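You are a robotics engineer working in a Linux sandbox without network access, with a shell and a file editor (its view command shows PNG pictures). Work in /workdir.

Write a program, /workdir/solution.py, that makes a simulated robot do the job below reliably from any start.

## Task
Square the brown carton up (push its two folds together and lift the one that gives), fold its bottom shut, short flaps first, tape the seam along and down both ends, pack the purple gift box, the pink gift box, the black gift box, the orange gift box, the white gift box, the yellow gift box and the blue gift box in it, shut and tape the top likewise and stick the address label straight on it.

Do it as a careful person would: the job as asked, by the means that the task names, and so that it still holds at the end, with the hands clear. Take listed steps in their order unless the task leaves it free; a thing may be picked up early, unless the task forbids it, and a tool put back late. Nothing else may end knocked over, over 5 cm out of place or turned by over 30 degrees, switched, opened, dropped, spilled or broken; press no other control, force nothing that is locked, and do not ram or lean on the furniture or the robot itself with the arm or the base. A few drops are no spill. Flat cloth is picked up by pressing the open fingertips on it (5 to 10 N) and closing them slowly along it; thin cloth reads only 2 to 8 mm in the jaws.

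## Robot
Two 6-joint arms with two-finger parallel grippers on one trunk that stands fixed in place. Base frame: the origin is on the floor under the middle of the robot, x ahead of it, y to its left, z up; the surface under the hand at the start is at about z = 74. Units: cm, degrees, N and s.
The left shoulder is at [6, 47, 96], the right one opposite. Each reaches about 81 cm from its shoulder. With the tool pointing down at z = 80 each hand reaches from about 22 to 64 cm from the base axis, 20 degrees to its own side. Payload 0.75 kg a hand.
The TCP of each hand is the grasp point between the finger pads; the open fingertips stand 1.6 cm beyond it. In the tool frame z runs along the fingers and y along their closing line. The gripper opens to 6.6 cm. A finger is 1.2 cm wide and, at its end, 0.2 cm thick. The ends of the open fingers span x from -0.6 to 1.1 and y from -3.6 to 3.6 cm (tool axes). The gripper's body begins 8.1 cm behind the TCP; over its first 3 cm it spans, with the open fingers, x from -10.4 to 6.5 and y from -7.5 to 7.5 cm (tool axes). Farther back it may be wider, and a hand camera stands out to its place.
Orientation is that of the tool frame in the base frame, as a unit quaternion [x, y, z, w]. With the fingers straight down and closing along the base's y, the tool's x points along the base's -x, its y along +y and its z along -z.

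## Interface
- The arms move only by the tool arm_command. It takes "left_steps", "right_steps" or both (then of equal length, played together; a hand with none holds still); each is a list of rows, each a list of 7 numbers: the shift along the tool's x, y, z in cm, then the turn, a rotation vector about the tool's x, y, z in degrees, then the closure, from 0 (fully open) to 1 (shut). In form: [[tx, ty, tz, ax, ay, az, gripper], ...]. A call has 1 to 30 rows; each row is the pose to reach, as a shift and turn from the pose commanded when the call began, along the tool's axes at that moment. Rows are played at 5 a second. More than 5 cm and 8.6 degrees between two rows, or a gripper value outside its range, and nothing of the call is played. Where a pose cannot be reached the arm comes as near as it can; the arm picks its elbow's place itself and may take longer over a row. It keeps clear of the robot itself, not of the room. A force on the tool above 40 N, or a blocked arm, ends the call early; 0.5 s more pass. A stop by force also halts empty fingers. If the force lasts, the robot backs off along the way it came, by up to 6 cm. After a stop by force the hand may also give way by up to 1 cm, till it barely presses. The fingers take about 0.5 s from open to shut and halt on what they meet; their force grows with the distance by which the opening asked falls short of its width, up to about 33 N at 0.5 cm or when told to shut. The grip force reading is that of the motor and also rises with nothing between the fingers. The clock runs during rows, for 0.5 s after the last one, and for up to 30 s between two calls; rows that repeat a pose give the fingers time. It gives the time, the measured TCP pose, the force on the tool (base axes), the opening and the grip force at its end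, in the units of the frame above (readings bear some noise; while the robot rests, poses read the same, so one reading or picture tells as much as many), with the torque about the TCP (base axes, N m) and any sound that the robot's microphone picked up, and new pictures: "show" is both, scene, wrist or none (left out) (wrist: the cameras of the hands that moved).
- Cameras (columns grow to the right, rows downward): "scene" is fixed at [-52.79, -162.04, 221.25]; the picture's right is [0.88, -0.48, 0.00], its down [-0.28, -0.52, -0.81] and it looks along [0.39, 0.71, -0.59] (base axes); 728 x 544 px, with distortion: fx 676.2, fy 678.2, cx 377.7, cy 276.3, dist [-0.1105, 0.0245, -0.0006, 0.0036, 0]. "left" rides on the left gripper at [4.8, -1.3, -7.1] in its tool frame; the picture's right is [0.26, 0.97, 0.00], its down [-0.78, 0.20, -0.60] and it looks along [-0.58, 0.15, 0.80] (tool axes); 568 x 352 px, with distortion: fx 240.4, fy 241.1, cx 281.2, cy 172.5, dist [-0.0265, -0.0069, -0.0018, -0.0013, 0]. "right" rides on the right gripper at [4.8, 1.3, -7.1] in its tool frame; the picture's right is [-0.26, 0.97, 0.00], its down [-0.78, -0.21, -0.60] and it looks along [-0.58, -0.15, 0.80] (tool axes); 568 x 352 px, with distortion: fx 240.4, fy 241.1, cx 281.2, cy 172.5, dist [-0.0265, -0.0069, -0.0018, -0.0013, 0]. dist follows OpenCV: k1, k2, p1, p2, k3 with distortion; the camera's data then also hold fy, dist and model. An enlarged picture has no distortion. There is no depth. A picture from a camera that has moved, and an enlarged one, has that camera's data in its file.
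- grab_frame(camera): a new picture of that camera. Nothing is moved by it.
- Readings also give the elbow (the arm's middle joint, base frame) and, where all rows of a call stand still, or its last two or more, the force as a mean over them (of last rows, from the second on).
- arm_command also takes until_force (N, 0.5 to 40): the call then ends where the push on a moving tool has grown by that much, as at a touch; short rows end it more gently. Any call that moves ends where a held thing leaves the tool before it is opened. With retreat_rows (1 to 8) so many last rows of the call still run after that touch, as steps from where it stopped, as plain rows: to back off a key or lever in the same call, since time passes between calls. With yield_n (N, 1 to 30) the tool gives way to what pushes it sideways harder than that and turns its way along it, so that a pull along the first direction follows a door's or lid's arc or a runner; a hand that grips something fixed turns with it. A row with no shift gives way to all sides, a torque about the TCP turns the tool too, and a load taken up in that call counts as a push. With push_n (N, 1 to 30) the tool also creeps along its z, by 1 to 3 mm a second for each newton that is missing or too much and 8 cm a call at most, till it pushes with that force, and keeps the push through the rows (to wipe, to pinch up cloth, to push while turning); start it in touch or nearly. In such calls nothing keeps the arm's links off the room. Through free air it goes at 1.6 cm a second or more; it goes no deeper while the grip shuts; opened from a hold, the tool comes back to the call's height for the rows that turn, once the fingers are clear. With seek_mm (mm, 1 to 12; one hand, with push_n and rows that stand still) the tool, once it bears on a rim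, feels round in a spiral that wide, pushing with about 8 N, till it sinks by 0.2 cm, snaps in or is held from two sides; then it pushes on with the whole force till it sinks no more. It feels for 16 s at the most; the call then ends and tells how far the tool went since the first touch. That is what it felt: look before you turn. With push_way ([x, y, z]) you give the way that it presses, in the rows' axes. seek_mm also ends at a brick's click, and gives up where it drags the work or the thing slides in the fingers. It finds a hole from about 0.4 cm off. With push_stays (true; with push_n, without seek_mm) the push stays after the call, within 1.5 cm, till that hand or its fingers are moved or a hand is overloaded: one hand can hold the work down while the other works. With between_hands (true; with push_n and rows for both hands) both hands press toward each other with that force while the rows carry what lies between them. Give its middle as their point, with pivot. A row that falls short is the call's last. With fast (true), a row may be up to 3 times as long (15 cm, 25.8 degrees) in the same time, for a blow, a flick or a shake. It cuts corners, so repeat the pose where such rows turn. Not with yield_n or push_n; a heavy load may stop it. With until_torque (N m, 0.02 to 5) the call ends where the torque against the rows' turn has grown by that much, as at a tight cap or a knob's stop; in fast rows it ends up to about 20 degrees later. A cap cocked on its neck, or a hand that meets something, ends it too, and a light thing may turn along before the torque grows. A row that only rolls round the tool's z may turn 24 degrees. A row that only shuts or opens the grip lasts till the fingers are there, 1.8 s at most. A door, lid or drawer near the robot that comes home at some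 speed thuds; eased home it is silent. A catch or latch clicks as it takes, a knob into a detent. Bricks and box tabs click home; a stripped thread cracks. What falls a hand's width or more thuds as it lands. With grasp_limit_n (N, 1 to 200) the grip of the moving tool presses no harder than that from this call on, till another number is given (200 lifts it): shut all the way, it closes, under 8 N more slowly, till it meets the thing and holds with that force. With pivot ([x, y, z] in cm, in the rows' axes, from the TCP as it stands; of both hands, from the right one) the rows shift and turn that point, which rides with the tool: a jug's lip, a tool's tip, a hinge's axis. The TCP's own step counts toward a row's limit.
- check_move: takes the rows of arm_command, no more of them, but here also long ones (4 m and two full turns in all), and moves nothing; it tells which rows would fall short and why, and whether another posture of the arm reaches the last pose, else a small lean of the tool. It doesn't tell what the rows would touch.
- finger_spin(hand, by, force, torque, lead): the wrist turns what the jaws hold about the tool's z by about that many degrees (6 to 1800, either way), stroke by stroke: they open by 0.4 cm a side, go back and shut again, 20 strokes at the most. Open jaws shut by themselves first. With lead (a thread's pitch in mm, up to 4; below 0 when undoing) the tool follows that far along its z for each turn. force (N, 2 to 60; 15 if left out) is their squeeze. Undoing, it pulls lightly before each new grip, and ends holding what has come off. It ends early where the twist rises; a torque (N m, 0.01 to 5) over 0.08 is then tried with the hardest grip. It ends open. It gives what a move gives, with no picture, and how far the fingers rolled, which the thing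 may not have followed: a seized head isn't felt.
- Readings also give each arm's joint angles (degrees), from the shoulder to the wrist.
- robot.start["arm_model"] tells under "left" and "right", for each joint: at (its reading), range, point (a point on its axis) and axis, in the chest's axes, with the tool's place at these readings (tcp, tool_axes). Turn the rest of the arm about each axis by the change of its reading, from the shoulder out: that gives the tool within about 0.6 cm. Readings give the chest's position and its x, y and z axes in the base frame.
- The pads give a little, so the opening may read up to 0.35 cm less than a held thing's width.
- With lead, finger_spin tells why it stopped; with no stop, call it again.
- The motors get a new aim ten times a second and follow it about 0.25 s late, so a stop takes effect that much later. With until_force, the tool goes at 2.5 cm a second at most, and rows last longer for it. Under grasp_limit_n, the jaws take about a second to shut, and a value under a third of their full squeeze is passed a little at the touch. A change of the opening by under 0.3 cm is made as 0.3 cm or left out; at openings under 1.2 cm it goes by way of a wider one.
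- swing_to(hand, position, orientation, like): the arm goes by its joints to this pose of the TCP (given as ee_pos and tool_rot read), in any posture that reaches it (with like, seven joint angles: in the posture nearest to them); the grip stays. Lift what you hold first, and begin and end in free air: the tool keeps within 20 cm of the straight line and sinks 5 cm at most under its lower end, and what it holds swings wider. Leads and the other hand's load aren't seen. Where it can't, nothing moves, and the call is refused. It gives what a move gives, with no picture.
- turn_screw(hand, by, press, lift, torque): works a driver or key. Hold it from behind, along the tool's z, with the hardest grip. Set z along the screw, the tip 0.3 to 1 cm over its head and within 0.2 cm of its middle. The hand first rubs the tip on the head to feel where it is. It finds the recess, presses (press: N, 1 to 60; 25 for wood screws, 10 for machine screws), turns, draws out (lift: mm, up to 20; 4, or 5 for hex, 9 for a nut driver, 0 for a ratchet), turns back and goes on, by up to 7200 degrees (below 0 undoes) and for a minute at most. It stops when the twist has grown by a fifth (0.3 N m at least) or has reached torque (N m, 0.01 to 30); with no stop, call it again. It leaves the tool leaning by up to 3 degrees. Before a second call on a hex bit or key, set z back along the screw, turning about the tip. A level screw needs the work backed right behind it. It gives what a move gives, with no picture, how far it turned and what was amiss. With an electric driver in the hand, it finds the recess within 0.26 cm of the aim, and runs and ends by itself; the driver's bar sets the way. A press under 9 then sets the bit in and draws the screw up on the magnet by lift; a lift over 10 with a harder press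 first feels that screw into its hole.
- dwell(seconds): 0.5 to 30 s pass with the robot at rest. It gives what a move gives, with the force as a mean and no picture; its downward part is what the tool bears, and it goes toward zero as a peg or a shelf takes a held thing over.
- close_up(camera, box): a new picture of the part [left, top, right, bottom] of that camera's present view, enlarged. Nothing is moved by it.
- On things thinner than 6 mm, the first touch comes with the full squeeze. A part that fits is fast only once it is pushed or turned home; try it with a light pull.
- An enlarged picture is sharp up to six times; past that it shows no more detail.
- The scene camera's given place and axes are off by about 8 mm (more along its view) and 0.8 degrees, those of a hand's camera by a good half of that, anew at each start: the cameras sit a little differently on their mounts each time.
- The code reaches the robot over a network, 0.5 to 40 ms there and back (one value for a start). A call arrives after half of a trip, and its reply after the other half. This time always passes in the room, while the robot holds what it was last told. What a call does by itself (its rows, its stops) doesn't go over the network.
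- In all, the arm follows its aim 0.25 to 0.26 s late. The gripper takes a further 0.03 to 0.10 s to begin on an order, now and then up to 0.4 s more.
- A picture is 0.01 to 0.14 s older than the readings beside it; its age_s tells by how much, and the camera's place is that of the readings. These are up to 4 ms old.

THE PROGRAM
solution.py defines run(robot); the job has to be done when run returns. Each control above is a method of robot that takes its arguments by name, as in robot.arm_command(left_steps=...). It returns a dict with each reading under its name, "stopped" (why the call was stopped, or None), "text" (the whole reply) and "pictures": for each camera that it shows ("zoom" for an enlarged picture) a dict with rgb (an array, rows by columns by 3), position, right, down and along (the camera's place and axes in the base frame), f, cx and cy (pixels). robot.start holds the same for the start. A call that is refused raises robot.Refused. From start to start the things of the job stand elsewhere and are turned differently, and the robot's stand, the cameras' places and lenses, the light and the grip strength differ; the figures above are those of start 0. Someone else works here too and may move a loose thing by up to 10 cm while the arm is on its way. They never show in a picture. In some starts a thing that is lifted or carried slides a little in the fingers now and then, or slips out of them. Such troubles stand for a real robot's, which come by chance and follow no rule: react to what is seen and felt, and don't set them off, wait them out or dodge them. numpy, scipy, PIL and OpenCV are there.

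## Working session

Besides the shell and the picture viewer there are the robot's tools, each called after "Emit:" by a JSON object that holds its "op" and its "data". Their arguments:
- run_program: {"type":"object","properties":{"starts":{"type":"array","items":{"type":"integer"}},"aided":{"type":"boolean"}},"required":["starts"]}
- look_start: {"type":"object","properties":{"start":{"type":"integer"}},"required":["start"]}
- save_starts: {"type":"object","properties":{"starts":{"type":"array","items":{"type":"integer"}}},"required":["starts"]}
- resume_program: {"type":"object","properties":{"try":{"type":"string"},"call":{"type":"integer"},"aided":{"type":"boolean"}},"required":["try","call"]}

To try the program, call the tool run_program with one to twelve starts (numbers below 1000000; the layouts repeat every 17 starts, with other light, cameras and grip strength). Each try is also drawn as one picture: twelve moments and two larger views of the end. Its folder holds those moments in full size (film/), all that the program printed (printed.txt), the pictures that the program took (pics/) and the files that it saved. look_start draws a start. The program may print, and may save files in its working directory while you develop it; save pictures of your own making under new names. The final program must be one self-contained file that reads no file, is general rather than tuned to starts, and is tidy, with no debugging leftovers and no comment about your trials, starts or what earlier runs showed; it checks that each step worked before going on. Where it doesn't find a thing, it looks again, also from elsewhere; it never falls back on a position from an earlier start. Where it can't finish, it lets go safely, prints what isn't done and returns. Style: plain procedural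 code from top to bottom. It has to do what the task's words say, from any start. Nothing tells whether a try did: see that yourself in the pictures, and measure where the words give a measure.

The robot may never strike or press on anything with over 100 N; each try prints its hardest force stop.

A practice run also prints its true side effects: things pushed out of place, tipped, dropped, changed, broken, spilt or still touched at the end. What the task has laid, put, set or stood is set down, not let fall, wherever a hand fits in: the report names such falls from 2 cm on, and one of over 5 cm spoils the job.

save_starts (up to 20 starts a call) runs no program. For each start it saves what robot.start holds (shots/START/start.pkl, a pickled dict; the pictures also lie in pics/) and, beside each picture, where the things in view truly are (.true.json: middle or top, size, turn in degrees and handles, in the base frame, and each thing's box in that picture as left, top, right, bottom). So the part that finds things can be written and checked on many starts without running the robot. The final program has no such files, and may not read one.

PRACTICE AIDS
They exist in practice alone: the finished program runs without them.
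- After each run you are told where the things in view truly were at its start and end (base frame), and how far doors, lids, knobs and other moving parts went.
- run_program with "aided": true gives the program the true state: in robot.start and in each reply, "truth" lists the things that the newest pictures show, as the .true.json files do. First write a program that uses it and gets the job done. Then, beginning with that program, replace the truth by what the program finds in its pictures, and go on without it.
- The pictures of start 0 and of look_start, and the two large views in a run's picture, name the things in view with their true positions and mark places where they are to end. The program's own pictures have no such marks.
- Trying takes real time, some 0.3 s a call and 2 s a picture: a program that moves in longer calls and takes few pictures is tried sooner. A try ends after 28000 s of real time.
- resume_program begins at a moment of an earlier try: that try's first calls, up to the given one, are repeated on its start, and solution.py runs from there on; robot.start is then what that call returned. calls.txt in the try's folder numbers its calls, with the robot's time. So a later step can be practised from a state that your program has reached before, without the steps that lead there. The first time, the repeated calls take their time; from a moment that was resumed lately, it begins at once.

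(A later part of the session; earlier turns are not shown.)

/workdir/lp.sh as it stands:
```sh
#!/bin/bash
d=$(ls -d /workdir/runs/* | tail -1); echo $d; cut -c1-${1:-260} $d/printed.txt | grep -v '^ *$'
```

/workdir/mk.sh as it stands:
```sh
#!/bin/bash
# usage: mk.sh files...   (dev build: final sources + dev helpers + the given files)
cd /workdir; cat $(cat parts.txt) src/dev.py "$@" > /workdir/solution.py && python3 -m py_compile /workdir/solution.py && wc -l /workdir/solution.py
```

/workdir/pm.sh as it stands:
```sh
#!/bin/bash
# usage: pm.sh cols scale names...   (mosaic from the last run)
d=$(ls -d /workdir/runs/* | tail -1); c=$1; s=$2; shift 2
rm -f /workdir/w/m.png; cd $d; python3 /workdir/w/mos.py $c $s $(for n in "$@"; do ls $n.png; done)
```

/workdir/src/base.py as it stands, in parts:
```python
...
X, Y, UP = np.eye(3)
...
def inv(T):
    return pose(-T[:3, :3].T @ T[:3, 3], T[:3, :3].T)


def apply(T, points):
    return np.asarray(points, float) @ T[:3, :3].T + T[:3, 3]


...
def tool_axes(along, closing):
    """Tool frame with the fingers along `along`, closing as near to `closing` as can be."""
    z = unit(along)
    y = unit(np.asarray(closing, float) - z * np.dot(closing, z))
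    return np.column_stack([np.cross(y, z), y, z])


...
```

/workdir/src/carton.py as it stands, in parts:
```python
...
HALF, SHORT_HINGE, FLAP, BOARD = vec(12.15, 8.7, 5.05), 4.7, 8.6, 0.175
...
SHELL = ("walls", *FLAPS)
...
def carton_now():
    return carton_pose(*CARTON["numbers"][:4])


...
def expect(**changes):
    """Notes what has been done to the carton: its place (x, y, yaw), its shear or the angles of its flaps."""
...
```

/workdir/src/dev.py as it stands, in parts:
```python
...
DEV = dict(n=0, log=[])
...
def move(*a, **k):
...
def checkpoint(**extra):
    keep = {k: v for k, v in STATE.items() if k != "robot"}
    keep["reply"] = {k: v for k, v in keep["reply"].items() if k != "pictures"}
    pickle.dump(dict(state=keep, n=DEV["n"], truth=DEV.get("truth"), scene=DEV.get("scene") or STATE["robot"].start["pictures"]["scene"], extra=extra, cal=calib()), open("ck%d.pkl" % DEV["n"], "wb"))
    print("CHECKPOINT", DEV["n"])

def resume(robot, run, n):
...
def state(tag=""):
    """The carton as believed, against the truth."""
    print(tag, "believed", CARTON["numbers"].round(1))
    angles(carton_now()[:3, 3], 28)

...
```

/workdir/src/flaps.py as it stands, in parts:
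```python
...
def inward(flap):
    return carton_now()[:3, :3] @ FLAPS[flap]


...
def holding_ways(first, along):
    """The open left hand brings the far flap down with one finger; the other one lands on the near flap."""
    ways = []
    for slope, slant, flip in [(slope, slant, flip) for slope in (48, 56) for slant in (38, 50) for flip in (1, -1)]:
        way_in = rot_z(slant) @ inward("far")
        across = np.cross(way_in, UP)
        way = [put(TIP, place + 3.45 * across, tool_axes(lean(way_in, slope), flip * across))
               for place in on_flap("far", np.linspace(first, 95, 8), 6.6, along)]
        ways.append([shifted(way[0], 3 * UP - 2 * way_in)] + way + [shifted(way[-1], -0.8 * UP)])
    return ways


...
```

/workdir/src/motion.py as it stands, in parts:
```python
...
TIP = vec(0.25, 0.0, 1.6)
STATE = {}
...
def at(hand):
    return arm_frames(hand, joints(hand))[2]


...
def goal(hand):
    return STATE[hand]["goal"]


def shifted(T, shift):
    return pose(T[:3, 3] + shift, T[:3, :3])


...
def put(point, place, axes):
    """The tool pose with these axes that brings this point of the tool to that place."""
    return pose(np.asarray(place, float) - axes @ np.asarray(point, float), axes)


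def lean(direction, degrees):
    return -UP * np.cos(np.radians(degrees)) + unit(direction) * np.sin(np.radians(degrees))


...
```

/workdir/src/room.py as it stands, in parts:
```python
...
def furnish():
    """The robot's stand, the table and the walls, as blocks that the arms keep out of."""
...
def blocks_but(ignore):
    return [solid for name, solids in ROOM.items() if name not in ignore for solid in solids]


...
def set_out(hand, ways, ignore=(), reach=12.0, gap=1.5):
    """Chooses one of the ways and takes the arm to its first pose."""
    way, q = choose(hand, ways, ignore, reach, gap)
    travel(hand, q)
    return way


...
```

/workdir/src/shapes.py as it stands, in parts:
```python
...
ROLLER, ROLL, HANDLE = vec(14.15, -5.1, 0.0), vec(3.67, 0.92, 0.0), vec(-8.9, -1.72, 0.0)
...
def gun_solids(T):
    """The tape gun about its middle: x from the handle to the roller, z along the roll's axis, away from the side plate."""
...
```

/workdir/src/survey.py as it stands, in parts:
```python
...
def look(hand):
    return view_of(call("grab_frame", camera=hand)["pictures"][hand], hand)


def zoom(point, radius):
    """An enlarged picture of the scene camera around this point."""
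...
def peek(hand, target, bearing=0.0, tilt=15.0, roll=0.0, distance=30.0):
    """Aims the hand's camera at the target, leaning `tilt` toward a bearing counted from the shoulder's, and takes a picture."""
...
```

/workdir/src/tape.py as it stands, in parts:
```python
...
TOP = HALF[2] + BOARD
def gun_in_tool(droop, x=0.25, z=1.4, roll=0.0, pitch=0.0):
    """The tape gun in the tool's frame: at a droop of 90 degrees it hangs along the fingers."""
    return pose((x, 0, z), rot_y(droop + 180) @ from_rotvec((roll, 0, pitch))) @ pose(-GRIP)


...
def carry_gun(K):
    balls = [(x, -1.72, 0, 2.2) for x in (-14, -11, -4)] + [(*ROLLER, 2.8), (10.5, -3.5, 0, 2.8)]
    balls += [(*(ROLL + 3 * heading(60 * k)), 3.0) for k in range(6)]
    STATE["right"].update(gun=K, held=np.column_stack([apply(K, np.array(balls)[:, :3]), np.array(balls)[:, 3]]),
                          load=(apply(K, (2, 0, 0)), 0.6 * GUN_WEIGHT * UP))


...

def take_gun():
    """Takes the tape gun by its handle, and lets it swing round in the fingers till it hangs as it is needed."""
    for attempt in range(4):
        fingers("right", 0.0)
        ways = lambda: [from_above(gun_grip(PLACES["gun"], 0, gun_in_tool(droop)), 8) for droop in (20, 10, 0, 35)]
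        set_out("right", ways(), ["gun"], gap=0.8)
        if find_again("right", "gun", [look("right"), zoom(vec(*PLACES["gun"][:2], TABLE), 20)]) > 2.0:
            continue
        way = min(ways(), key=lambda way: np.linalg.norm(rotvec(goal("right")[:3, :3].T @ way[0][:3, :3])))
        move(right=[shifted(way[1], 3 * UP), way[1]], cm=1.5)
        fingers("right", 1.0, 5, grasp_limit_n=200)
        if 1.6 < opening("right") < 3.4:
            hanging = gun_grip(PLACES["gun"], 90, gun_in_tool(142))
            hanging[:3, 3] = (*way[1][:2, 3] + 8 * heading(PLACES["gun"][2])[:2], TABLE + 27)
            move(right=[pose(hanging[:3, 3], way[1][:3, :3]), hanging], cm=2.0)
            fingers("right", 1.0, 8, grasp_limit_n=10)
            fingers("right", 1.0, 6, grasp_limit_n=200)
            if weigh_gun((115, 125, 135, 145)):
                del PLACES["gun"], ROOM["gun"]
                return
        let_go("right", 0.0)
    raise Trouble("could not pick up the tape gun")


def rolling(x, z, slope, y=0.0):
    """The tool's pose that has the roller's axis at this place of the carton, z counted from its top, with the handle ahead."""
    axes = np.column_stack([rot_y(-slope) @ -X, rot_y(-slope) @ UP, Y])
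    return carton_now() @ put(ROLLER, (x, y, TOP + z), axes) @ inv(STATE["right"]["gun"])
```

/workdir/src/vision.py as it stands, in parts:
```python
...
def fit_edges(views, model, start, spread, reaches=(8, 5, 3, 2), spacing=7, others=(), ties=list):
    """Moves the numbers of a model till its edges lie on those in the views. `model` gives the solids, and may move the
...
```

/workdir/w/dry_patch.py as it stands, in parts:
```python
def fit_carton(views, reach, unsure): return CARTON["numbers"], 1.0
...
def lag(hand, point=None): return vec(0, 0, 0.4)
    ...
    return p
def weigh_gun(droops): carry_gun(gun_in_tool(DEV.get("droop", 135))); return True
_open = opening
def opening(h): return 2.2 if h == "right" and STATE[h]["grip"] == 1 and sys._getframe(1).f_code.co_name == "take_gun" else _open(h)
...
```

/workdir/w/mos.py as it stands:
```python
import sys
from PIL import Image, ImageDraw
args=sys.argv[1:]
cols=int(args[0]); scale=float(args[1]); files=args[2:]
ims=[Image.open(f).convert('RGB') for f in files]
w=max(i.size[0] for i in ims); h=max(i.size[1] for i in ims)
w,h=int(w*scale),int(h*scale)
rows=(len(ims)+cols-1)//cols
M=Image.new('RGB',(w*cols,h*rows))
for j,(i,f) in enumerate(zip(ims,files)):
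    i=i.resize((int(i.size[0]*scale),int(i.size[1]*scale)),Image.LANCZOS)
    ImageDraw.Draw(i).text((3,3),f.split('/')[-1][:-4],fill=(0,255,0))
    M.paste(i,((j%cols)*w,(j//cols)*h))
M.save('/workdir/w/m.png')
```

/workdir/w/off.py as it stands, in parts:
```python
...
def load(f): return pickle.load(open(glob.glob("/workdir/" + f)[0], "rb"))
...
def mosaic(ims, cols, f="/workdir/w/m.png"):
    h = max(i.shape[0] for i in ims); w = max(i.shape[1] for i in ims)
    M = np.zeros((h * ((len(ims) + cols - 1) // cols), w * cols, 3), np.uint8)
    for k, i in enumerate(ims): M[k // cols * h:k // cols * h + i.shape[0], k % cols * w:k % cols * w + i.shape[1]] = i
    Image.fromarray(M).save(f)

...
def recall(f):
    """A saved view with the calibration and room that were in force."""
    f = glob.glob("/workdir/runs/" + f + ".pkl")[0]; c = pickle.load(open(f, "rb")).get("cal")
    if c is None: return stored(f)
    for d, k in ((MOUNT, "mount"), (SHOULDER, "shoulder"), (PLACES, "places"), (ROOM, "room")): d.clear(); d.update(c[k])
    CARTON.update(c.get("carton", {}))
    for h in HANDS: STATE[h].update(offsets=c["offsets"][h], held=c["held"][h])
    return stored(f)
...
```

Emit:
{"op": "resume_program", "data": {"try": "081_start15", "call": 187, "aided": true}}

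```text
start 15: the program ran to its end; ended at 325 s after 18 calls; force stops 0; side effects: order carton back bottom is still touched; order carton front bottom is still touched; order gun is still touched; picture: runs/082_start15/film.png
truly, at the start (base frame, cm): purple gift box middle [44.2, 43.7, 75.9], turned 147.0 degrees; brown carton inside top [36.7, 9.8, 82.8], turned -62.0 degrees; pink gift box middle [31.4, 39.9, 75.9], turned -76.0 degrees; black gift box middle [35.4, 30.9, 75.9], turned 38.0 degrees; orange gift box middle [43.5, 31.7, 75.9], turned -176.0 degrees; white gift box middle [56.0, -49.5, 75.9], turned 161.0 degrees; yellow gift box middle [36.6, -50.0, 75.9], turned 69.0 degrees; blue gift box middle [75.6, -32.7, 75.9], turned -15.0 degrees; address label middle [61.0, 25.5, 81.5], turned -52.0 degrees; brown carton left bottom flap middle [31.1, 10.8, 74.9], turned to 0.0 degrees (shut 90.0, open 0.0); brown carton left wall middle [39.0, 14.9, 74.9], turned to 2.0 degrees (shut 90.0, open 0.0); brown carton front bottom flap middle [32.3, 7.5, 74.2], turned to 0.0 degrees (shut 90.0, open 0.0); brown carton left top flap middle [47.0, 19.1, 74.9], turned to 0.0 degrees (shut 90.0, open 0.0); brown carton back bottom flap middle [40.2, -7.6, 75.2], turned to 0.0 degrees (shut 90.0, open 0.0); brown carton front top flap middle [49.0, 16.2, 74.2], turned to 0.0 degrees (shut 90.0, open 0.0); brown carton right bottom flap middle [42.2, -10.5, 74.5], turned to -0.0 degrees (shut 90.0, open 0.0)
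truly, at the end (base frame, cm): brown carton middle [30.2, -9.1, 87.6], turned -48.0 degrees; purple gift box middle [44.2, 43.7, 75.9], turned 147.0 degrees; brown carton inside top [36.6, -3.3, 92.1], turned -48.0 degrees; pink gift box middle [31.4, 39.9, 75.9], turned -76.0 degrees; black gift box middle [51.4, 51.8, 75.9], turned 6.0 degrees; white gift box middle [56.0, -49.5, 75.9], turned 161.0 degrees; yellow gift box middle [36.6, -50.0, 75.9], turned 69.0 degrees; blue gift box middle [75.6, -32.7, 75.9], turned -15.0 degrees; address label middle [61.0, 25.5, 81.5], turned -52.0 degrees; brown carton right bottom flap middle [42.2, -9.3, 91.7], turned to 98.7 degrees (shut 90.0, open 0.0); brown carton back bottom flap middle [40.3, -0.9, 92.7], turned to 90.4 degrees (shut 90.0, open 0.0); brown carton front bottom flap middle [33.4, -6.2, 92.7], turned to 90.4 degrees (shut 90.0, open 0.0); brown carton right wall middle [45.0, -12.6, 87.6], turned to 87.7 degrees (shut 90.0, open 0.0); brown carton back wall middle [43.5, 2.0, 87.6], turned to 92.3 degrees (shut 90.0, open 0.0); red tape gun middle [28.3, 6.2, 105.4], turned 134.0 degrees; brown carton left bottom flap middle [31.4, 2.3, 91.7], turned to 97.9 degrees (shut 90.0, open 0.0)
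truly, parts that move: brown carton left bottom flap turns from 90 (shut) to 0 (open) degrees: 0 at the start, 0 to 97.9 on the way, 97.9 at the end; brown carton left wall turns from 90 (shut) to 0 (open) degrees: 2 at the start, 2 to 2 on the way, 2 at the end; brown carton front bottom flap turns from 90 (shut) to 0 (open) degrees: 0 at the start, 0 to 90.4 on the way, 90.4 at the end; brown carton left top flap turns from 90 (shut) to 0 (open) degrees: 0 at the start, 0 to 0 on the way, 0 at the end; brown carton back bottom flap turns from 90 (shut) to 0 (open) degrees: 0 at the start, 0 to 90.4 on the way, 90.4 at the end; brown carton front top flap turns from 90 (shut) to 0 (open) degrees: 0 at the start, 0 to 0 on the way, 0 at the end; brown carton right bottom flap turns from 90 (shut) to 0 (open) degrees: -0 at the start, -0 to 98.7 on the way, 98.7 at the end; brown carton right wall turns from 90 (shut) to 0 (open) degrees: 87.7 at the start, 87.7 to 87.7 on the way, 87.7 at the end
.2   0.2  -4.5] seen [-12.7   2.4  -5.1] F [-10.   9.  -2.] w 2.17
gun [139.8  -0.4   0.2  -0.2  -0.3] 0.61
   197 -10 roller cmd [-10.   -0.   -4.5] read [-12.2  -0.1  -4.6] seen [-12.2   2.4  -4.6] F [-12.   8.  -1.] w 2.2
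gun [138.5  -0.4   0.1  -0.6   0.2] 0.59
   199 -8 roller cmd [-8.  -0.  -4.5] read [-10.1  -0.   -4.7] seen [-10.3   2.8  -4.6] F [-10.   9.  -2.] w 2.24
gun [140.9  -0.4   0.1  -0.3   1.2] 0.63
   201 up roller cmd [-8. -0. -1.] read [-10.1  -0.1  -1.4] seen [-10.7   1.9  -1.4] F [ -3.  -1. -10.] w 2.24
    202 C ([30.2, -9.1, 87.6], -48.0, 90); bB 90; bW 92; fB 90; i ([36.6, -3.3, 92.1], -48.0, None); rB 98; rW 87; g ([26.1, 8.5, 104.5], 138.0, 91)
gun [143.7   0.5   0.8  -0.1  -1.4] 0.91
   204 over roller cmd [-10.   0.  -1.] read [-11.    0.2  -1. ] seen [-11.    1.1  -2.2] F [-7.  9. -1.] w 2.17
    205 C ([30.2, -9.1, 87.6], -48.0, 90); bB 90; bW 92; fB 90; i ([36.6, -3.3, 92.1], -48.0, None); rB 98; rW 87; g ([28.3, 6.2, 105.4], 134.0, 91)
CHECKPOINT 205
```

```bash
cd /workdir; ./lp.sh | head -8; cat > w/t20.py <<'E'
exec(open("/workdir/w/off.py").read())
ims=[]
for f in ("r192","r195","r204"):
    try: v=recall("082_*/"+f); ims.append(v["rgb"])
    except Exception as e: print(f,e)
ims+= [cv2.resize(load("runs/082_*/z202.pkl")["rgb"],(470,352))]
mosaic(ims,2)
E
ls runs/082_start15/*.png; python3 w/t20.py
```

```text
/workdir/runs/082_start15
gun [146.1  -0.5   0.   -0.5  -0.3] 0.66
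gun [144.7  -0.4   0.1  -1.   -0.8] 0.7
   193 start roller cmd [-15.   -0.   -4.5] read [-14.9   0.4  -4.8] seen [-14.8   1.   -5. ] F [-8.  8. -1.] w 2.17
CHECKPOINT 193
gun [140.    0.2   0.5  -0.3  -1.7] 0.88
   195 -12 roller cmd [-12.   -0.   -4.5] read [-13.2   0.2  -4.5] seen [-12.7   2.4  -5.1] F [-10.   9.  -2.] w 2.17
gun [139.8  -0.4   0.2  -0.2  -0.3] 0.61
runs/082_start15/film.png
runs/082_start15/r191.png
runs/082_start15/r193.png
runs/082_start15/r195.png
runs/082_start15/r197.png
runs/082_start15/r199.png
runs/082_start15/r201.png
runs/082_start15/r204.png
runs/082_start15/z202.png
runs/082_start15/z205.png
r192 list index out of range
```

View /workdir/w/m.png

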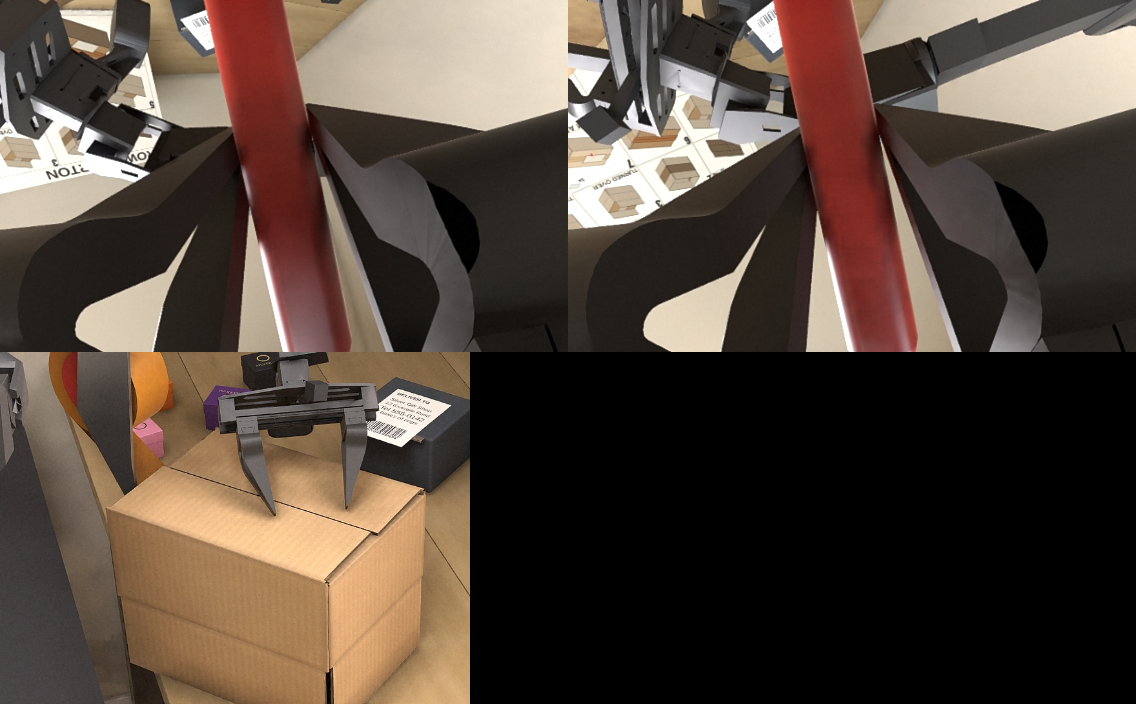

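```bash
cd /workdir; python3 - <<'E'
s=open('src/tape.py').read()
a=s.index("def weigh_gun("); b=s.index("def take_gun(")
s=s[:a]+'''def held_gun(droops):
    """Notes how the tape gun sits in the right hand. Tells if it is there."""
    if not 1.6 < opening("right") < 3.4:
        return False
    STATE["right"]["held"] = np.zeros((0, 4))
    T = at("right")
    views = [look("right"), look("left"), zoom(apply(T @ gun_in_tool(droops[0]), ROLL), 22)]
    fits = [fit_edges(views, lambda x: gun_solids(T @ gun_in_tool(*x)), (droop, 0.25, 1.0, 0, 0), (10, 1, 1, 2, 3), (24, 16, 10, 6, 4, 3, 2),
                      others=blocks_but(["gun"])) for droop in droops]
    numbers, errors, share = max(fits, key=lambda fit: fit[2])
    print("gun", numbers.round(1), errors.round(2), round(share, 2))
    carry_gun(gun_in_tool(*numbers))
    return share > 0.3


'''+s[b:]
s=s.replace("weigh_gun((115, 125, 135, 145))","held_gun((140, 132, 148, 122))").replace("gun_in_tool(142)","gun_in_tool(139)")
s+='''

def roll(*places):
    move(right=[rolling(*place) for place in places], cm=0.7, degrees=4)


def backing_ways():
    """The open left hand stands against the left end wall."""
    ways = []
    for slope, flip in [(slope, flip) for slope in (35, 25, 45) for flip in (1, -1)]:
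        T = carton_now() @ put(TIP, (-HALF[0] - 0.4, 0, TOP - 3), tool_axes(lean(X, slope), flip * Y))
        ways.append([shifted(T, -4 * inward("lefthand")), T])
    return ways


def tape_seam():
    """Runs the tape up the left end, along the seam and down the right end."""
    set_out("right", [[rolling(-16, -4.5, 88)]], gap=1.0)
    roll((-14, -4.5, 88), (-9.5, -4.5, 88), (-9.5, -0.5, 88), (-12.5, 1, 86), (-12.5, 3, 78))
    glance()
    roll((-11.5, 2.5, 70), (-11.5, -0.8, 70), (-9, -0.8, 70))
    move(left=shifted(goal("left"), 5 * UP - 12 * inward("far")))
    roll((-6, -0.8, 62), (10, -0.8, 62), (13, 0, 50), (16, 1, 38), (16, -0.5, 25))
    glance()
    move(left=set_out("left", backing_ways(), SHELL)[1], cm=1.0)
    roll((15, -0.7, 25), (10, -0.7, 25), (10, -5.5, 25), (16, -5.5, 25))
    move(shifted(goal("left"), -4 * inward("lefthand")), [rolling(20, -5, 35), rolling(25, -3, 70)], cm=1.5)
'''
open('src/tape.py','w').write(s)
s=open('src/carton.py').read()
s+='''

def glance():
    """Notes how the carton has shifted, without moving the hands."""
    numbers, share = fit_carton([look("left"), zoom(carton_now()[:3, 3], 22)], 3.0, {})
    print("glance", numbers.round(1), round(share, 2))
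    if share > 0.35:
        expect(place=numbers[:3])
'''
open('src/carton.py','w').write(s)
s=open('src/flaps.py').read()
s=s.replace("[shifted(way[-1], -0.8 * UP)]","[shifted(way[-1], -1.6 * UP)]")
open('src/flaps.py','w').write(s)
E
sed -i 's/def weigh_gun/def held_gun/' w/dry_patch.py
cat >> src/dev.py <<'E'

if "roll" in globals():
    _roll = roll
    def roll(*places):
        for p in (places if DEV.get("slow") else [None]):
            _roll(*([p] if p else places)); C = inv(carton_now()); K0 = STATE["right"]["gun"]
            print("  ", DEV["n"], "cmd", (p or places[-1]), "read", (apply(C @ at("right") @ K0, ROLLER) - TOP * UP).round(1), "w", opening("right"), "left lag", (C[:3, :3] @ lag("left")).round(1))
E
cat > w/e46.py <<'E'

def trial(robot):
    resume(robot, 81, 187); furnish(); DEV["slow"] = True
    move(left=shifted(goal("left"), -0.8 * UP)); held_gun((140, 132, 148, 122))
    tape_seam(); state("taped"); checkpoint()
    C = carton_now()
    for target, bearing, tilt in (((-12, 0, 2), 0, 55), ((0, 0, 5), 0, 20)):
        peek("left", apply(C, target), bearing, tilt, distance=26)
    checkpoint()
E
./mk.sh w/e46.py; OMP_NUM_THREADS=1 python3 w/dry.py 'from_ck(81,187); tape_seam()' 15 | tail -3
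```

```text
1791 /workdir/solution.py
glance [ 36.4  -2.5 -48.2   2.2  90.   90.   97.4  99.1] 1.0
   201 cmd (16, -5.5, 25) read [16.   0.  -5.5] w 0.0 left lag [0.  0.  0.4]
ok 202 calls 2s
```

Emit:
{"op": "resume_program", "data": {"try": "081_start15", "call": 187, "aided": true}}

```text
start 15: the program ran to its end; ended at 369 s after 39 calls; force stops 0; side effects: order gun is still touched; picture: runs/083_start15/film.png
truly, at the start (base frame, cm): purple gift box middle [44.2, 43.7, 75.9], turned 147.0 degrees; brown carton inside top [36.7, 9.8, 82.8], turned -62.0 degrees; pink gift box middle [31.4, 39.9, 75.9], turned -76.0 degrees; black gift box middle [35.4, 30.9, 75.9], turned 38.0 degrees; orange gift box middle [43.5, 31.7, 75.9], turned -176.0 degrees; white gift box middle [56.0, -49.5, 75.9], turned 161.0 degrees; yellow gift box middle [36.6, -50.0, 75.9], turned 69.0 degrees; blue gift box middle [75.6, -32.7, 75.9], turned -15.0 degrees; address label middle [61.0, 25.5, 81.5], turned -52.0 degrees; brown carton left bottom flap middle [31.1, 10.8, 74.9], turned to 0.0 degrees (shut 90.0, open 0.0); brown carton left wall middle [39.0, 14.9, 74.9], turned to 2.0 degrees (shut 90.0, open 0.0); brown carton front bottom flap middle [32.3, 7.5, 74.2], turned to 0.0 degrees (shut 90.0, open 0.0); brown carton left top flap middle [47.0, 19.1, 74.9], turned to 0.0 degrees (shut 90.0, open 0.0); brown carton back bottom flap middle [40.2, -7.6, 75.2], turned to 0.0 degrees (shut 90.0, open 0.0); brown carton front top flap middle [49.0, 16.2, 74.2], turned to 0.0 degrees (shut 90.0, open 0.0); brown carton right bottom flap middle [42.2, -10.5, 74.5], turned to -0.0 degrees (shut 90.0, open 0.0)
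truly, at the end (base frame, cm): brown carton middle [54.3, -37.1, 87.6], turned -44.0 degrees; purple gift box middle [44.2, 43.7, 75.9], turned 147.0 degrees; brown carton inside top [60.3, -30.9, 92.1], turned -44.0 degrees; black gift box middle [51.4, 51.8, 75.9], turned 6.0 degrees; orange gift box middle [35.4, 51.8, 75.9], turned -170.0 degrees; white gift box middle [56.0, -49.5, 75.9], turned 161.0 degrees; yellow gift box middle [36.6, -50.0, 75.9], turned 69.0 degrees; blue gift box middle [77.9, -33.9, 75.9], turned -1.0 degrees; address label middle [61.0, 25.5, 81.5], turned -52.0 degrees; red tape gun middle [52.2, -20.5, 104.5], turned 129.0 degrees; brown carton left bottom flap middle [54.8, -25.7, 91.7], turned to 97.8 degrees (shut 90.0, open 0.0); brown carton back bottom flap middle [63.8, -28.2, 92.7], turned to 90.3 degrees (shut 90.0, open 0.0); brown carton front bottom flap middle [57.3, -34.0, 92.7], turned to 90.4 degrees (shut 90.0, open 0.0); brown carton left wall middle [51.8, -22.6, 87.6], turned to 87.7 degrees (shut 90.0, open 0.0); brown carton right bottom flap middle [66.4, -36.5, 91.7], turned to 98.3 degrees (shut 90.0, open 0.0); brown carton back wall middle [66.8, -25.1, 87.6], turned to 92.3 degrees (shut 90.0, open 0.0)
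truly, parts that move: brown carton left bottom flap turns from 90 (shut) to 0 (open) degrees: 0 at the start, 0 to 97.9 on the way, 97.8 at the end; brown carton left wall turns from 90 (shut) to 0 (open) degrees: 2 at the start, 2 to 87.7 on the way, 87.7 at the end; brown carton front bottom flap turns from 90 (shut) to 0 (open) degrees: 0 at the start, 0 to 90.5 on the way, 90.4 at the end; brown carton left top flap turns from 90 (shut) to 0 (open) degrees: 0 at the start, 0 to 0 on the way, 0 at the end; brown carton back bottom flap turns from 90 (shut) to 0 (open) degrees: 0 at the start, 0 to 90.4 on the way, 90.3 at the end; brown carton front top flap turns from 90 (shut) to 0 (open) degrees: 0 at the start, 0 to 0 on the way, 0 at the end; brown carton right bottom flap turns from 90 (shut) to 0 (open) degrees: -0 at the start, -0 to 98.7 on the way, 98.3 at the end; brown carton right wall turns from 90 (shut) to 0 (open) degrees: 87.7 at the start, 87.7 to 87.7 on the way, 87.7 at the end
.1  0.4 -0.7] w 2.17 left lag [ 0.1  0.2 -0.1]
   207 cmd (10, -0.8, 62) read [ 9.8  0.3 -0.7] w 2.17 left lag [ 0.2  0.2 -0. ]
   208 cmd (13, 0, 50) read [12.5  0.3  0.3] w 2.17 left lag [ 0.2  0.2 -0. ]
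   209 cmd (16, 1, 38) read [15.8  0.4  1.6] w 2.17 left lag [ 0.2  0.2 -0.1]
   210 cmd (16, -0.5, 25) read [15.2  0.6  1.2] w 2.17 left lag [ 0.2  0.2 -0.1]
glance [ 37.8  -4.7 -48.7  -0.8  88.4  90.1  97.4  99.1] 0.2
   217 cmd (15, -0.7, 25) read [14.9  0.5 -0.1] w 2.17 left lag [ 0.   0.  -0.1]
   218 cmd (10, -0.7, 25) read [10.1  0.5 -0.4] w 2.17 left lag [0.1 0.  0. ]
   219 cmd (10, -5.5, 25) read [ 9.3  0.9 -3.3] w 2.17 left lag [ 0.1  0.  -0. ]
   220 cmd (16, -5.5, 25) read [15.   0.8 -3.4] w 2.17 left lag [0.1 0.  0. ]
taped believed [ 36.4  -2.3 -49.1   2.2  90.   90.   97.4  99.1]
    222 C ([54.3, -37.1, 87.6], -44.0, 90); bB 90; bW 92; fB 90; i ([60.3, -30.8, 92.1], -44.0, None); lB 97; lW 87; rB 98; g ([52.2, -20.5, 104.4], 129.0, 90)
CHECKPOINT 222
CHECKPOINT 226
```

```bash
cd /workdir; ./lp.sh 150 | head -17; ls runs/083_start15/*.png | tr '\n' ' '; ./pm.sh 3 0.6 'z*' | tail -1
```

```text
/workdir/runs/083_start15
gun [147.8   1.    1.1  -0.5   0.4] [0.13 0.04 0.03 0.5  0.16] 0.71
   195 cmd (-14, -4.5, 88) read [-13.9   0.5  -4.5] w 2.17 left lag [ 0.5 -0.3  2.1]
   196 cmd (-9.5, -4.5, 88) read [-11.8   0.   -4.6] w 2.24 left lag [ 0.5 -0.3  2.1]
   197 cmd (-9.5, -0.5, 88) read [-11.8  -0.1  -0.5] w 2.24 left lag [ 0.5 -0.3  2.1]
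   198 cmd (-12.5, 1, 86) read [-12.5   0.4   1.1] w 2.17 left lag [ 0.5 -0.3  2.1]
   199 cmd (-12.5, 3, 78) read [-12.3   0.4   2.9] w 2.17 left lag [ 0.5 -0.3  2.1]
glance [ 36.4  -2.3 -49.1   1.3  90.3  91.2  97.5  97.9] 0.64
   202 cmd (-11.5, 2.5, 70) read [-11.6   0.3   2.4] w 2.17 left lag [ 0.5 -0.3  2.1]
   203 cmd (-11.5, -0.8, 70) read [-13.1   0.2  -0.1] w 2.17 left lag [ 0.5 -0.3  2.1]
   204 cmd (-9, -0.8, 70) read [-12.   -0.2  -0.3] w 2.2 left lag [ 0.5 -0.3  2.1]
   206 cmd (-6, -0.8, 62) read [-6.1  0.4 -0.7] w 2.17 left lag [ 0.1  0.2 -0.1]
   207 cmd (10, -0.8, 62) read [ 9.8  0.3 -0.7] w 2.17 left lag [ 0.2  0.2 -0. ]
   208 cmd (13, 0, 50) read [12.5  0.3  0.3] w 2.17 left lag [ 0.2  0.2 -0. ]
   209 cmd (16, 1, 38) read [15.8  0.4  1.6] w 2.17 left lag [ 0.2  0.2 -0.1]
   210 cmd (16, -0.5, 25) read [15.2  0.6  1.2] w 2.17 left lag [ 0.2  0.2 -0.1]
glance [ 37.8  -4.7 -48.7  -0.8  88.4  90.1  97.4  99.1] 0.2
runs/083_start15/film.png runs/083_start15/l190.png runs/083_start15/l200.png runs/083_start15/l211.png runs/083_start15/l224.png runs/083_start15/l226.png runs/083_start15/r189.png runs/083_start15/z191.png runs/083_start15/z201.png runs/083_start15/z212.png runs/083_start15/z222.png 
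```

View /workdir/w/m.png

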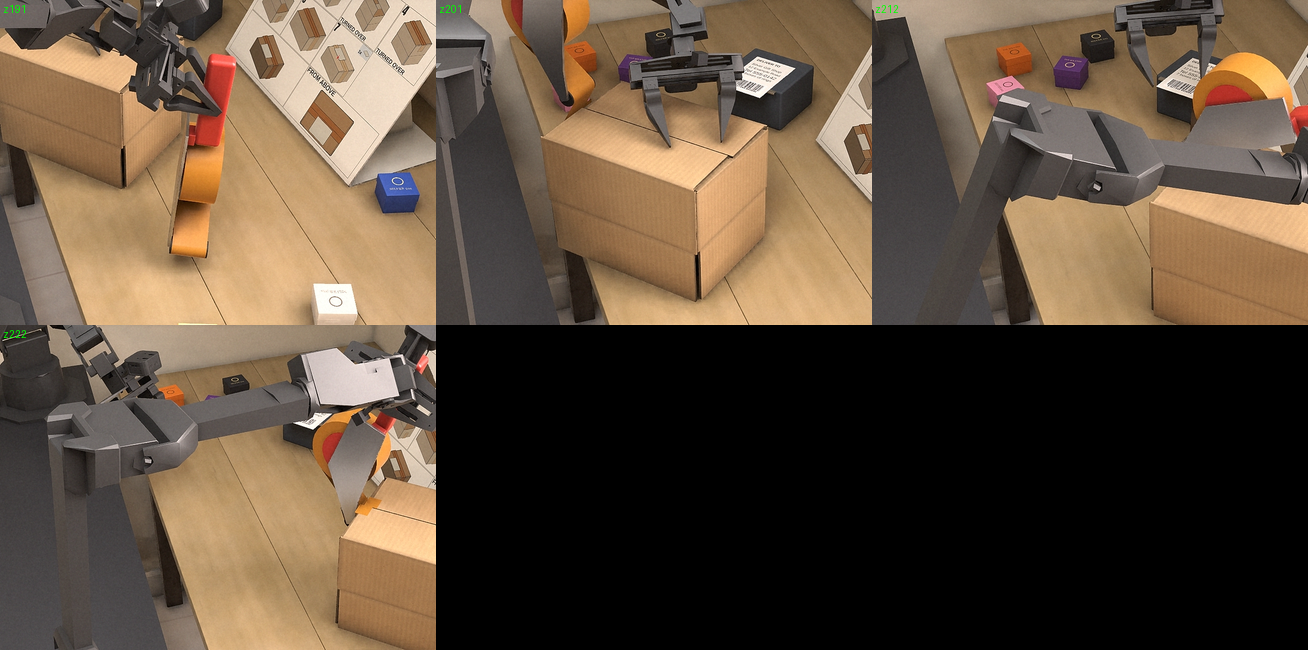

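```bash
cd /workdir; python3 - <<'E'
s=open('src/tape.py').read()
a=s.index("def tape_seam(")
s=s[:a]+'''def roller_lag():
    return carton_now()[:3, :3].T @ lag("right", apply(STATE["right"]["gun"], ROLLER))


def tape_left_end():
    set_out("right", [[rolling(-16, -4.8, 88)]], gap=1.0)
    roll((-14, -4.8, 88), (-9.3, -4.8, 88), (-9.3, -0.5, 88), (-12.5, 1, 86), (-12.5, 3, 82))


def tape_top(first, last):
    """Sets the roller on the seam and runs it along in short runs, as long as it is felt to bear on the top."""
    landing, depth = np.clip(first, -9.5, 9.5), -0.6
    roll((landing, 3, 78), (landing, depth, 78))
    for x in (first, *np.arange(first + 3, last, 5), last):
        if roller_lag()[2] < 0.5 or abs(roller_lag()[0]) > 2.5:
            break
        depth = np.clip(depth + roller_lag()[2] - 1.7, -1.8, 0.4)
        roll((x - roller_lag()[0], depth, 78))


def tape_right_end():
    move(left=set_out("left", backing_ways(), SHELL)[1], cm=1.0)
    set_out("right", [[rolling(16.5, -0.7, 25)]], gap=1.0)
    roll((15, -0.7, 25), (10, -0.7, 25), (10, -5.5, 25), (16, -5.5, 25))
    move(shifted(goal("left"), -4 * inward("lefthand")), [rolling(20, -5, 35), rolling(25, -3, 70)], cm=1.5)


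def tape_seam():
    """Runs the tape up the left end, along the seam and down the right end."""
    tape_left_end()
    glance()
    tape_top(-11.3, -9)
    move(left=shifted(goal("left"), 5 * UP - 12 * inward("far")))
    tape_top(-9, 11.5)
    roll((12, 3, 78))
    glance()
    tape_right_end()
'''
open('src/tape.py','w').write(s)
s=open('src/dev.py').read()
open('src/dev.py','w').write(s.replace('"cmd", (p or places[-1])','"cmd", np.round(p or places[-1], 1)'))
E
cat > w/e46.py <<'E'

def trial(robot):
    resume(robot, 81, 187); furnish()
    move(left=shifted(goal("left"), -0.8 * UP)); held_gun((140, 132, 148, 122))
    tape_seam(); state("taped"); checkpoint()
    C = carton_now()
    for target, bearing, tilt in (((-12, 0, 2), 0, 55), ((0, 0, 5), 0, 20)):
        peek("left", apply(C, target), bearing, tilt, distance=26)
    checkpoint()
E
./mk.sh w/e46.py
```

```text
1816 /workdir/solution.py
```

Emit:
{"op": "resume_program", "data": {"try": "081_start15", "call": 187}}

```text
start 15: the program ran to its end; ended at 369 s after 38 calls; force stops 0; side effects: order gun is still touched; picture: runs/084_start15/film.png
truly, at the start (base frame, cm): purple gift box middle [44.2, 43.7, 75.9], turned 147.0 degrees; brown carton inside top [36.7, 9.8, 82.8], turned -62.0 degrees; pink gift box middle [31.4, 39.9, 75.9], turned -76.0 degrees; black gift box middle [35.4, 30.9, 75.9], turned 38.0 degrees; orange gift box middle [43.5, 31.7, 75.9], turned -176.0 degrees; white gift box middle [56.0, -49.5, 75.9], turned 161.0 degrees; yellow gift box middle [36.6, -50.0, 75.9], turned 69.0 degrees; blue gift box middle [75.6, -32.7, 75.9], turned -15.0 degrees; address label middle [61.0, 25.5, 81.5], turned -52.0 degrees; brown carton left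 bottom flap middle [31.1, 10.8, 74.9], turned to 0.0 degrees (shut 90.0, open 0.0); brown carton left wall middle [39.0, 14.9, 74.9], turned to 2.0 degrees (shut 90.0, open 0.0); brown carton front bottom flap middle [32.3, 7.5, 74.2], turned to 0.0 degrees (shut 90.0, open 0.0); brown carton left top flap middle [47.0, 19.1, 74.9], turned to 0.0 degrees (shut 90.0, open 0.0); brown carton back bottom flap middle [40.2, -7.6, 75.2], turned to 0.0 degrees (shut 90.0, open 0.0); brown carton front top flap middle [49.0, 16.2, 74.2], turned to 0.0 degrees (shut 90.0, open 0.0); brown carton right bottom flap middle [42.2, -10.5, 74.5], turned to -0.0 degrees (shut 90.0, open 0.0)
truly, at the end (base frame, cm): brown carton middle [29.4, -8.3, 87.6], turned -47.0 degrees; purple gift box middle [44.2, 43.7, 75.9], turned 147.0 degrees; brown carton inside top [35.8, -2.4, 92.1], turned -47.0 degrees; black gift box middle [51.4, 51.8, 75.9], turned 6.0 degrees; orange gift box middle [35.4, 51.8, 75.9], turned -170.0 degrees; white gift box middle [56.0, -49.5, 75.9], turned 161.0 degrees; yellow gift box middle [36.6, -50.0, 75.9], turned 69.0 degrees; blue gift box middle [75.6, -32.7, 75.9], turned -15.0 degrees; address label middle [61.0, 25.5, 81.5], turned -52.0 degrees; red tape gun middle [52.6, -21.7, 104.4], turned 133.0 degrees; brown carton back bottom flap middle [39.4, 0.1, 92.7], turned to 90.4 degrees (shut 90.0, open 0.0); brown carton front bottom flap middle [32.6, -5.3, 92.7], turned to 90.4 degrees (shut 90.0, open 0.0); brown carton right bottom flap middle [41.5, -8.3, 91.7], turned to 98.6 degrees (shut 90.0, open 0.0); brown carton back wall middle [42.6, 3.1, 87.6], turned to 92.3 degrees (shut 90.0, open 0.0); brown carton right wall middle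 [44.3, -11.5, 87.6], turned to 87.7 degrees (shut 90.0, open 0.0); brown carton left top flap middle [27.7, 6.4, 78.7], turned to -0.0 degrees (shut 90.0, open 0.0)
truly, parts that move: brown carton left bottom flap turns from 90 (shut) to 0 (open) degrees: 0 at the start, 0 to 97.9 on the way, 97.9 at the end; brown carton left wall turns from 90 (shut) to 0 (open) degrees: 2 at the start, 2 to 87.7 on the way, 87.7 at the end; brown carton front bottom flap turns from 90 (shut) to 0 (open) degrees: 0 at the start, 0 to 90.5 on the way, 90.4 at the end; brown carton left top flap turns from 90 (shut) to 0 (open) degrees: 0 at the start, 0 to 0 on the way, -0 at the end; brown carton back bottom flap turns from 90 (shut) to 0 (open) degrees: 0 at the start, 0 to 90.5 on the way, 90.4 at the end; brown carton front top flap turns from 90 (shut) to 0 (open) degrees: 0 at the start, 0 to 1 on the way, 1 at the end; brown carton right bottom flap turns from 90 (shut) to 0 (open) degrees: -0 at the start, -0 to 98.7 on the way, 98.6 at the end; brown carton right wall turns from 90 (shut) to 0 (open) degrees: 87.7 at the start, 87.7 to 87.7 on the way, 87.7 at the end
3] w 2.17 left lag [-0.  -0.1 -0. ]
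   203 cmd [-8.7 -0.4 78. ] read [-9.2  0.8  1.3] w 2.17 left lag [-0.  -0.1 -0. ]
   204 cmd [-5.5 -0.4 78. ] read [-6.2  0.8  1.3] w 2.17 left lag [ 0. -0.  0.]
   205 cmd [-0.4 -0.4 78. ] read [-1.   0.8  1.3] w 2.17 left lag [ 0.  -0.   0.1]
   206 cmd [ 4.7 -0.4 78. ] read [3.9 0.9 1.3] w 2.17 left lag [ 0.  -0.1 -0. ]
   207 cmd [ 9.7 -0.4 78. ] read [9.  1.2 1.3] w 2.17 left lag [ 0. -0.  0.]
   208 cmd [12.2 -0.4 78. ] read [12.   0.9  1.2] w 2.17 left lag [ 0. -0.  0.]
   209 cmd [12  3 78] read [11.9  0.4  3.2] w 2.17 left lag [ 0.  -0.  -0.1]
glance [ 36.4  -2.2 -49.7   0.6  89.2  90.4  97.5  99.7] 0.52
   219 cmd [16.  -5.5 25. ] read [15.9  0.5 -5. ] w 2.39 left lag [ 0.   0.1 -0. ]
taped believed [ 36.4  -2.2 -49.7   2.2  90.   90.   97.4  99.1]
    221 C ([29.2, -7.8, 87.6], -49.0, 90); bB 90; bW 92; fB 90; i ([35.7, -2.1, 92.1], -49.0, None); lB 97; rB 98; rT 0; rW 87; g ([44.6, -30.4, 91.5], 165.0, 96)
CHECKPOINT 221
CHECKPOINT 225
```

```bash
cd /workdir; ./lp.sh 150 | head -12; ./pm.sh 3 0.62 'z2*' 'l2[12]*' | tail -1
```

```text
/workdir/runs/084_start15
gun [147.8   1.    1.1  -0.5   0.4] [0.13 0.03 0.03 0.5  0.16] 0.7
   195 cmd [-12.5   3.   82. ] read [-12.2   0.4   2.6] w 2.17 left lag [ 0.5 -0.3  2.1]
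glance [ 36.5  -2.3 -49.    1.5  90.4  90.3  97.6  98.2] 0.65
   198 cmd [-9.5 -0.6 78. ] read [-9.8  0.9  1.3] w 2.17 left lag [ 0.5 -0.3  2.1]
   199 cmd [-11.   -0.4  78. ] read [-10.8   1.2   1.3] w 2.17 left lag [ 0.5 -0.3  2.1]
   200 cmd [-9.3 -0.4 78. ] read [-10.1   0.8   1.3] w 2.17 left lag [ 0.5 -0.3  2.1]
   202 cmd [-9.  -0.6 78. ] read [-9.3  0.8  1.3] w 2.17 left lag [-0.  -0.1 -0. ]
   203 cmd [-8.7 -0.4 78. ] read [-9.2  0.8  1.3] w 2.17 left lag [-0.  -0.1 -0. ]
   204 cmd [-5.5 -0.4 78. ] read [-6.2  0.8  1.3] w 2.17 left lag [ 0. -0.  0.]
   205 cmd [-0.4 -0.4 78. ] read [-1.   0.8  1.3] w 2.17 left lag [ 0.  -0.   0.1]
   206 cmd [ 4.7 -0.4 78. ] read [3.9 0.9 1.3] w 2.17 left lag [ 0.  -0.1 -0. ]
```

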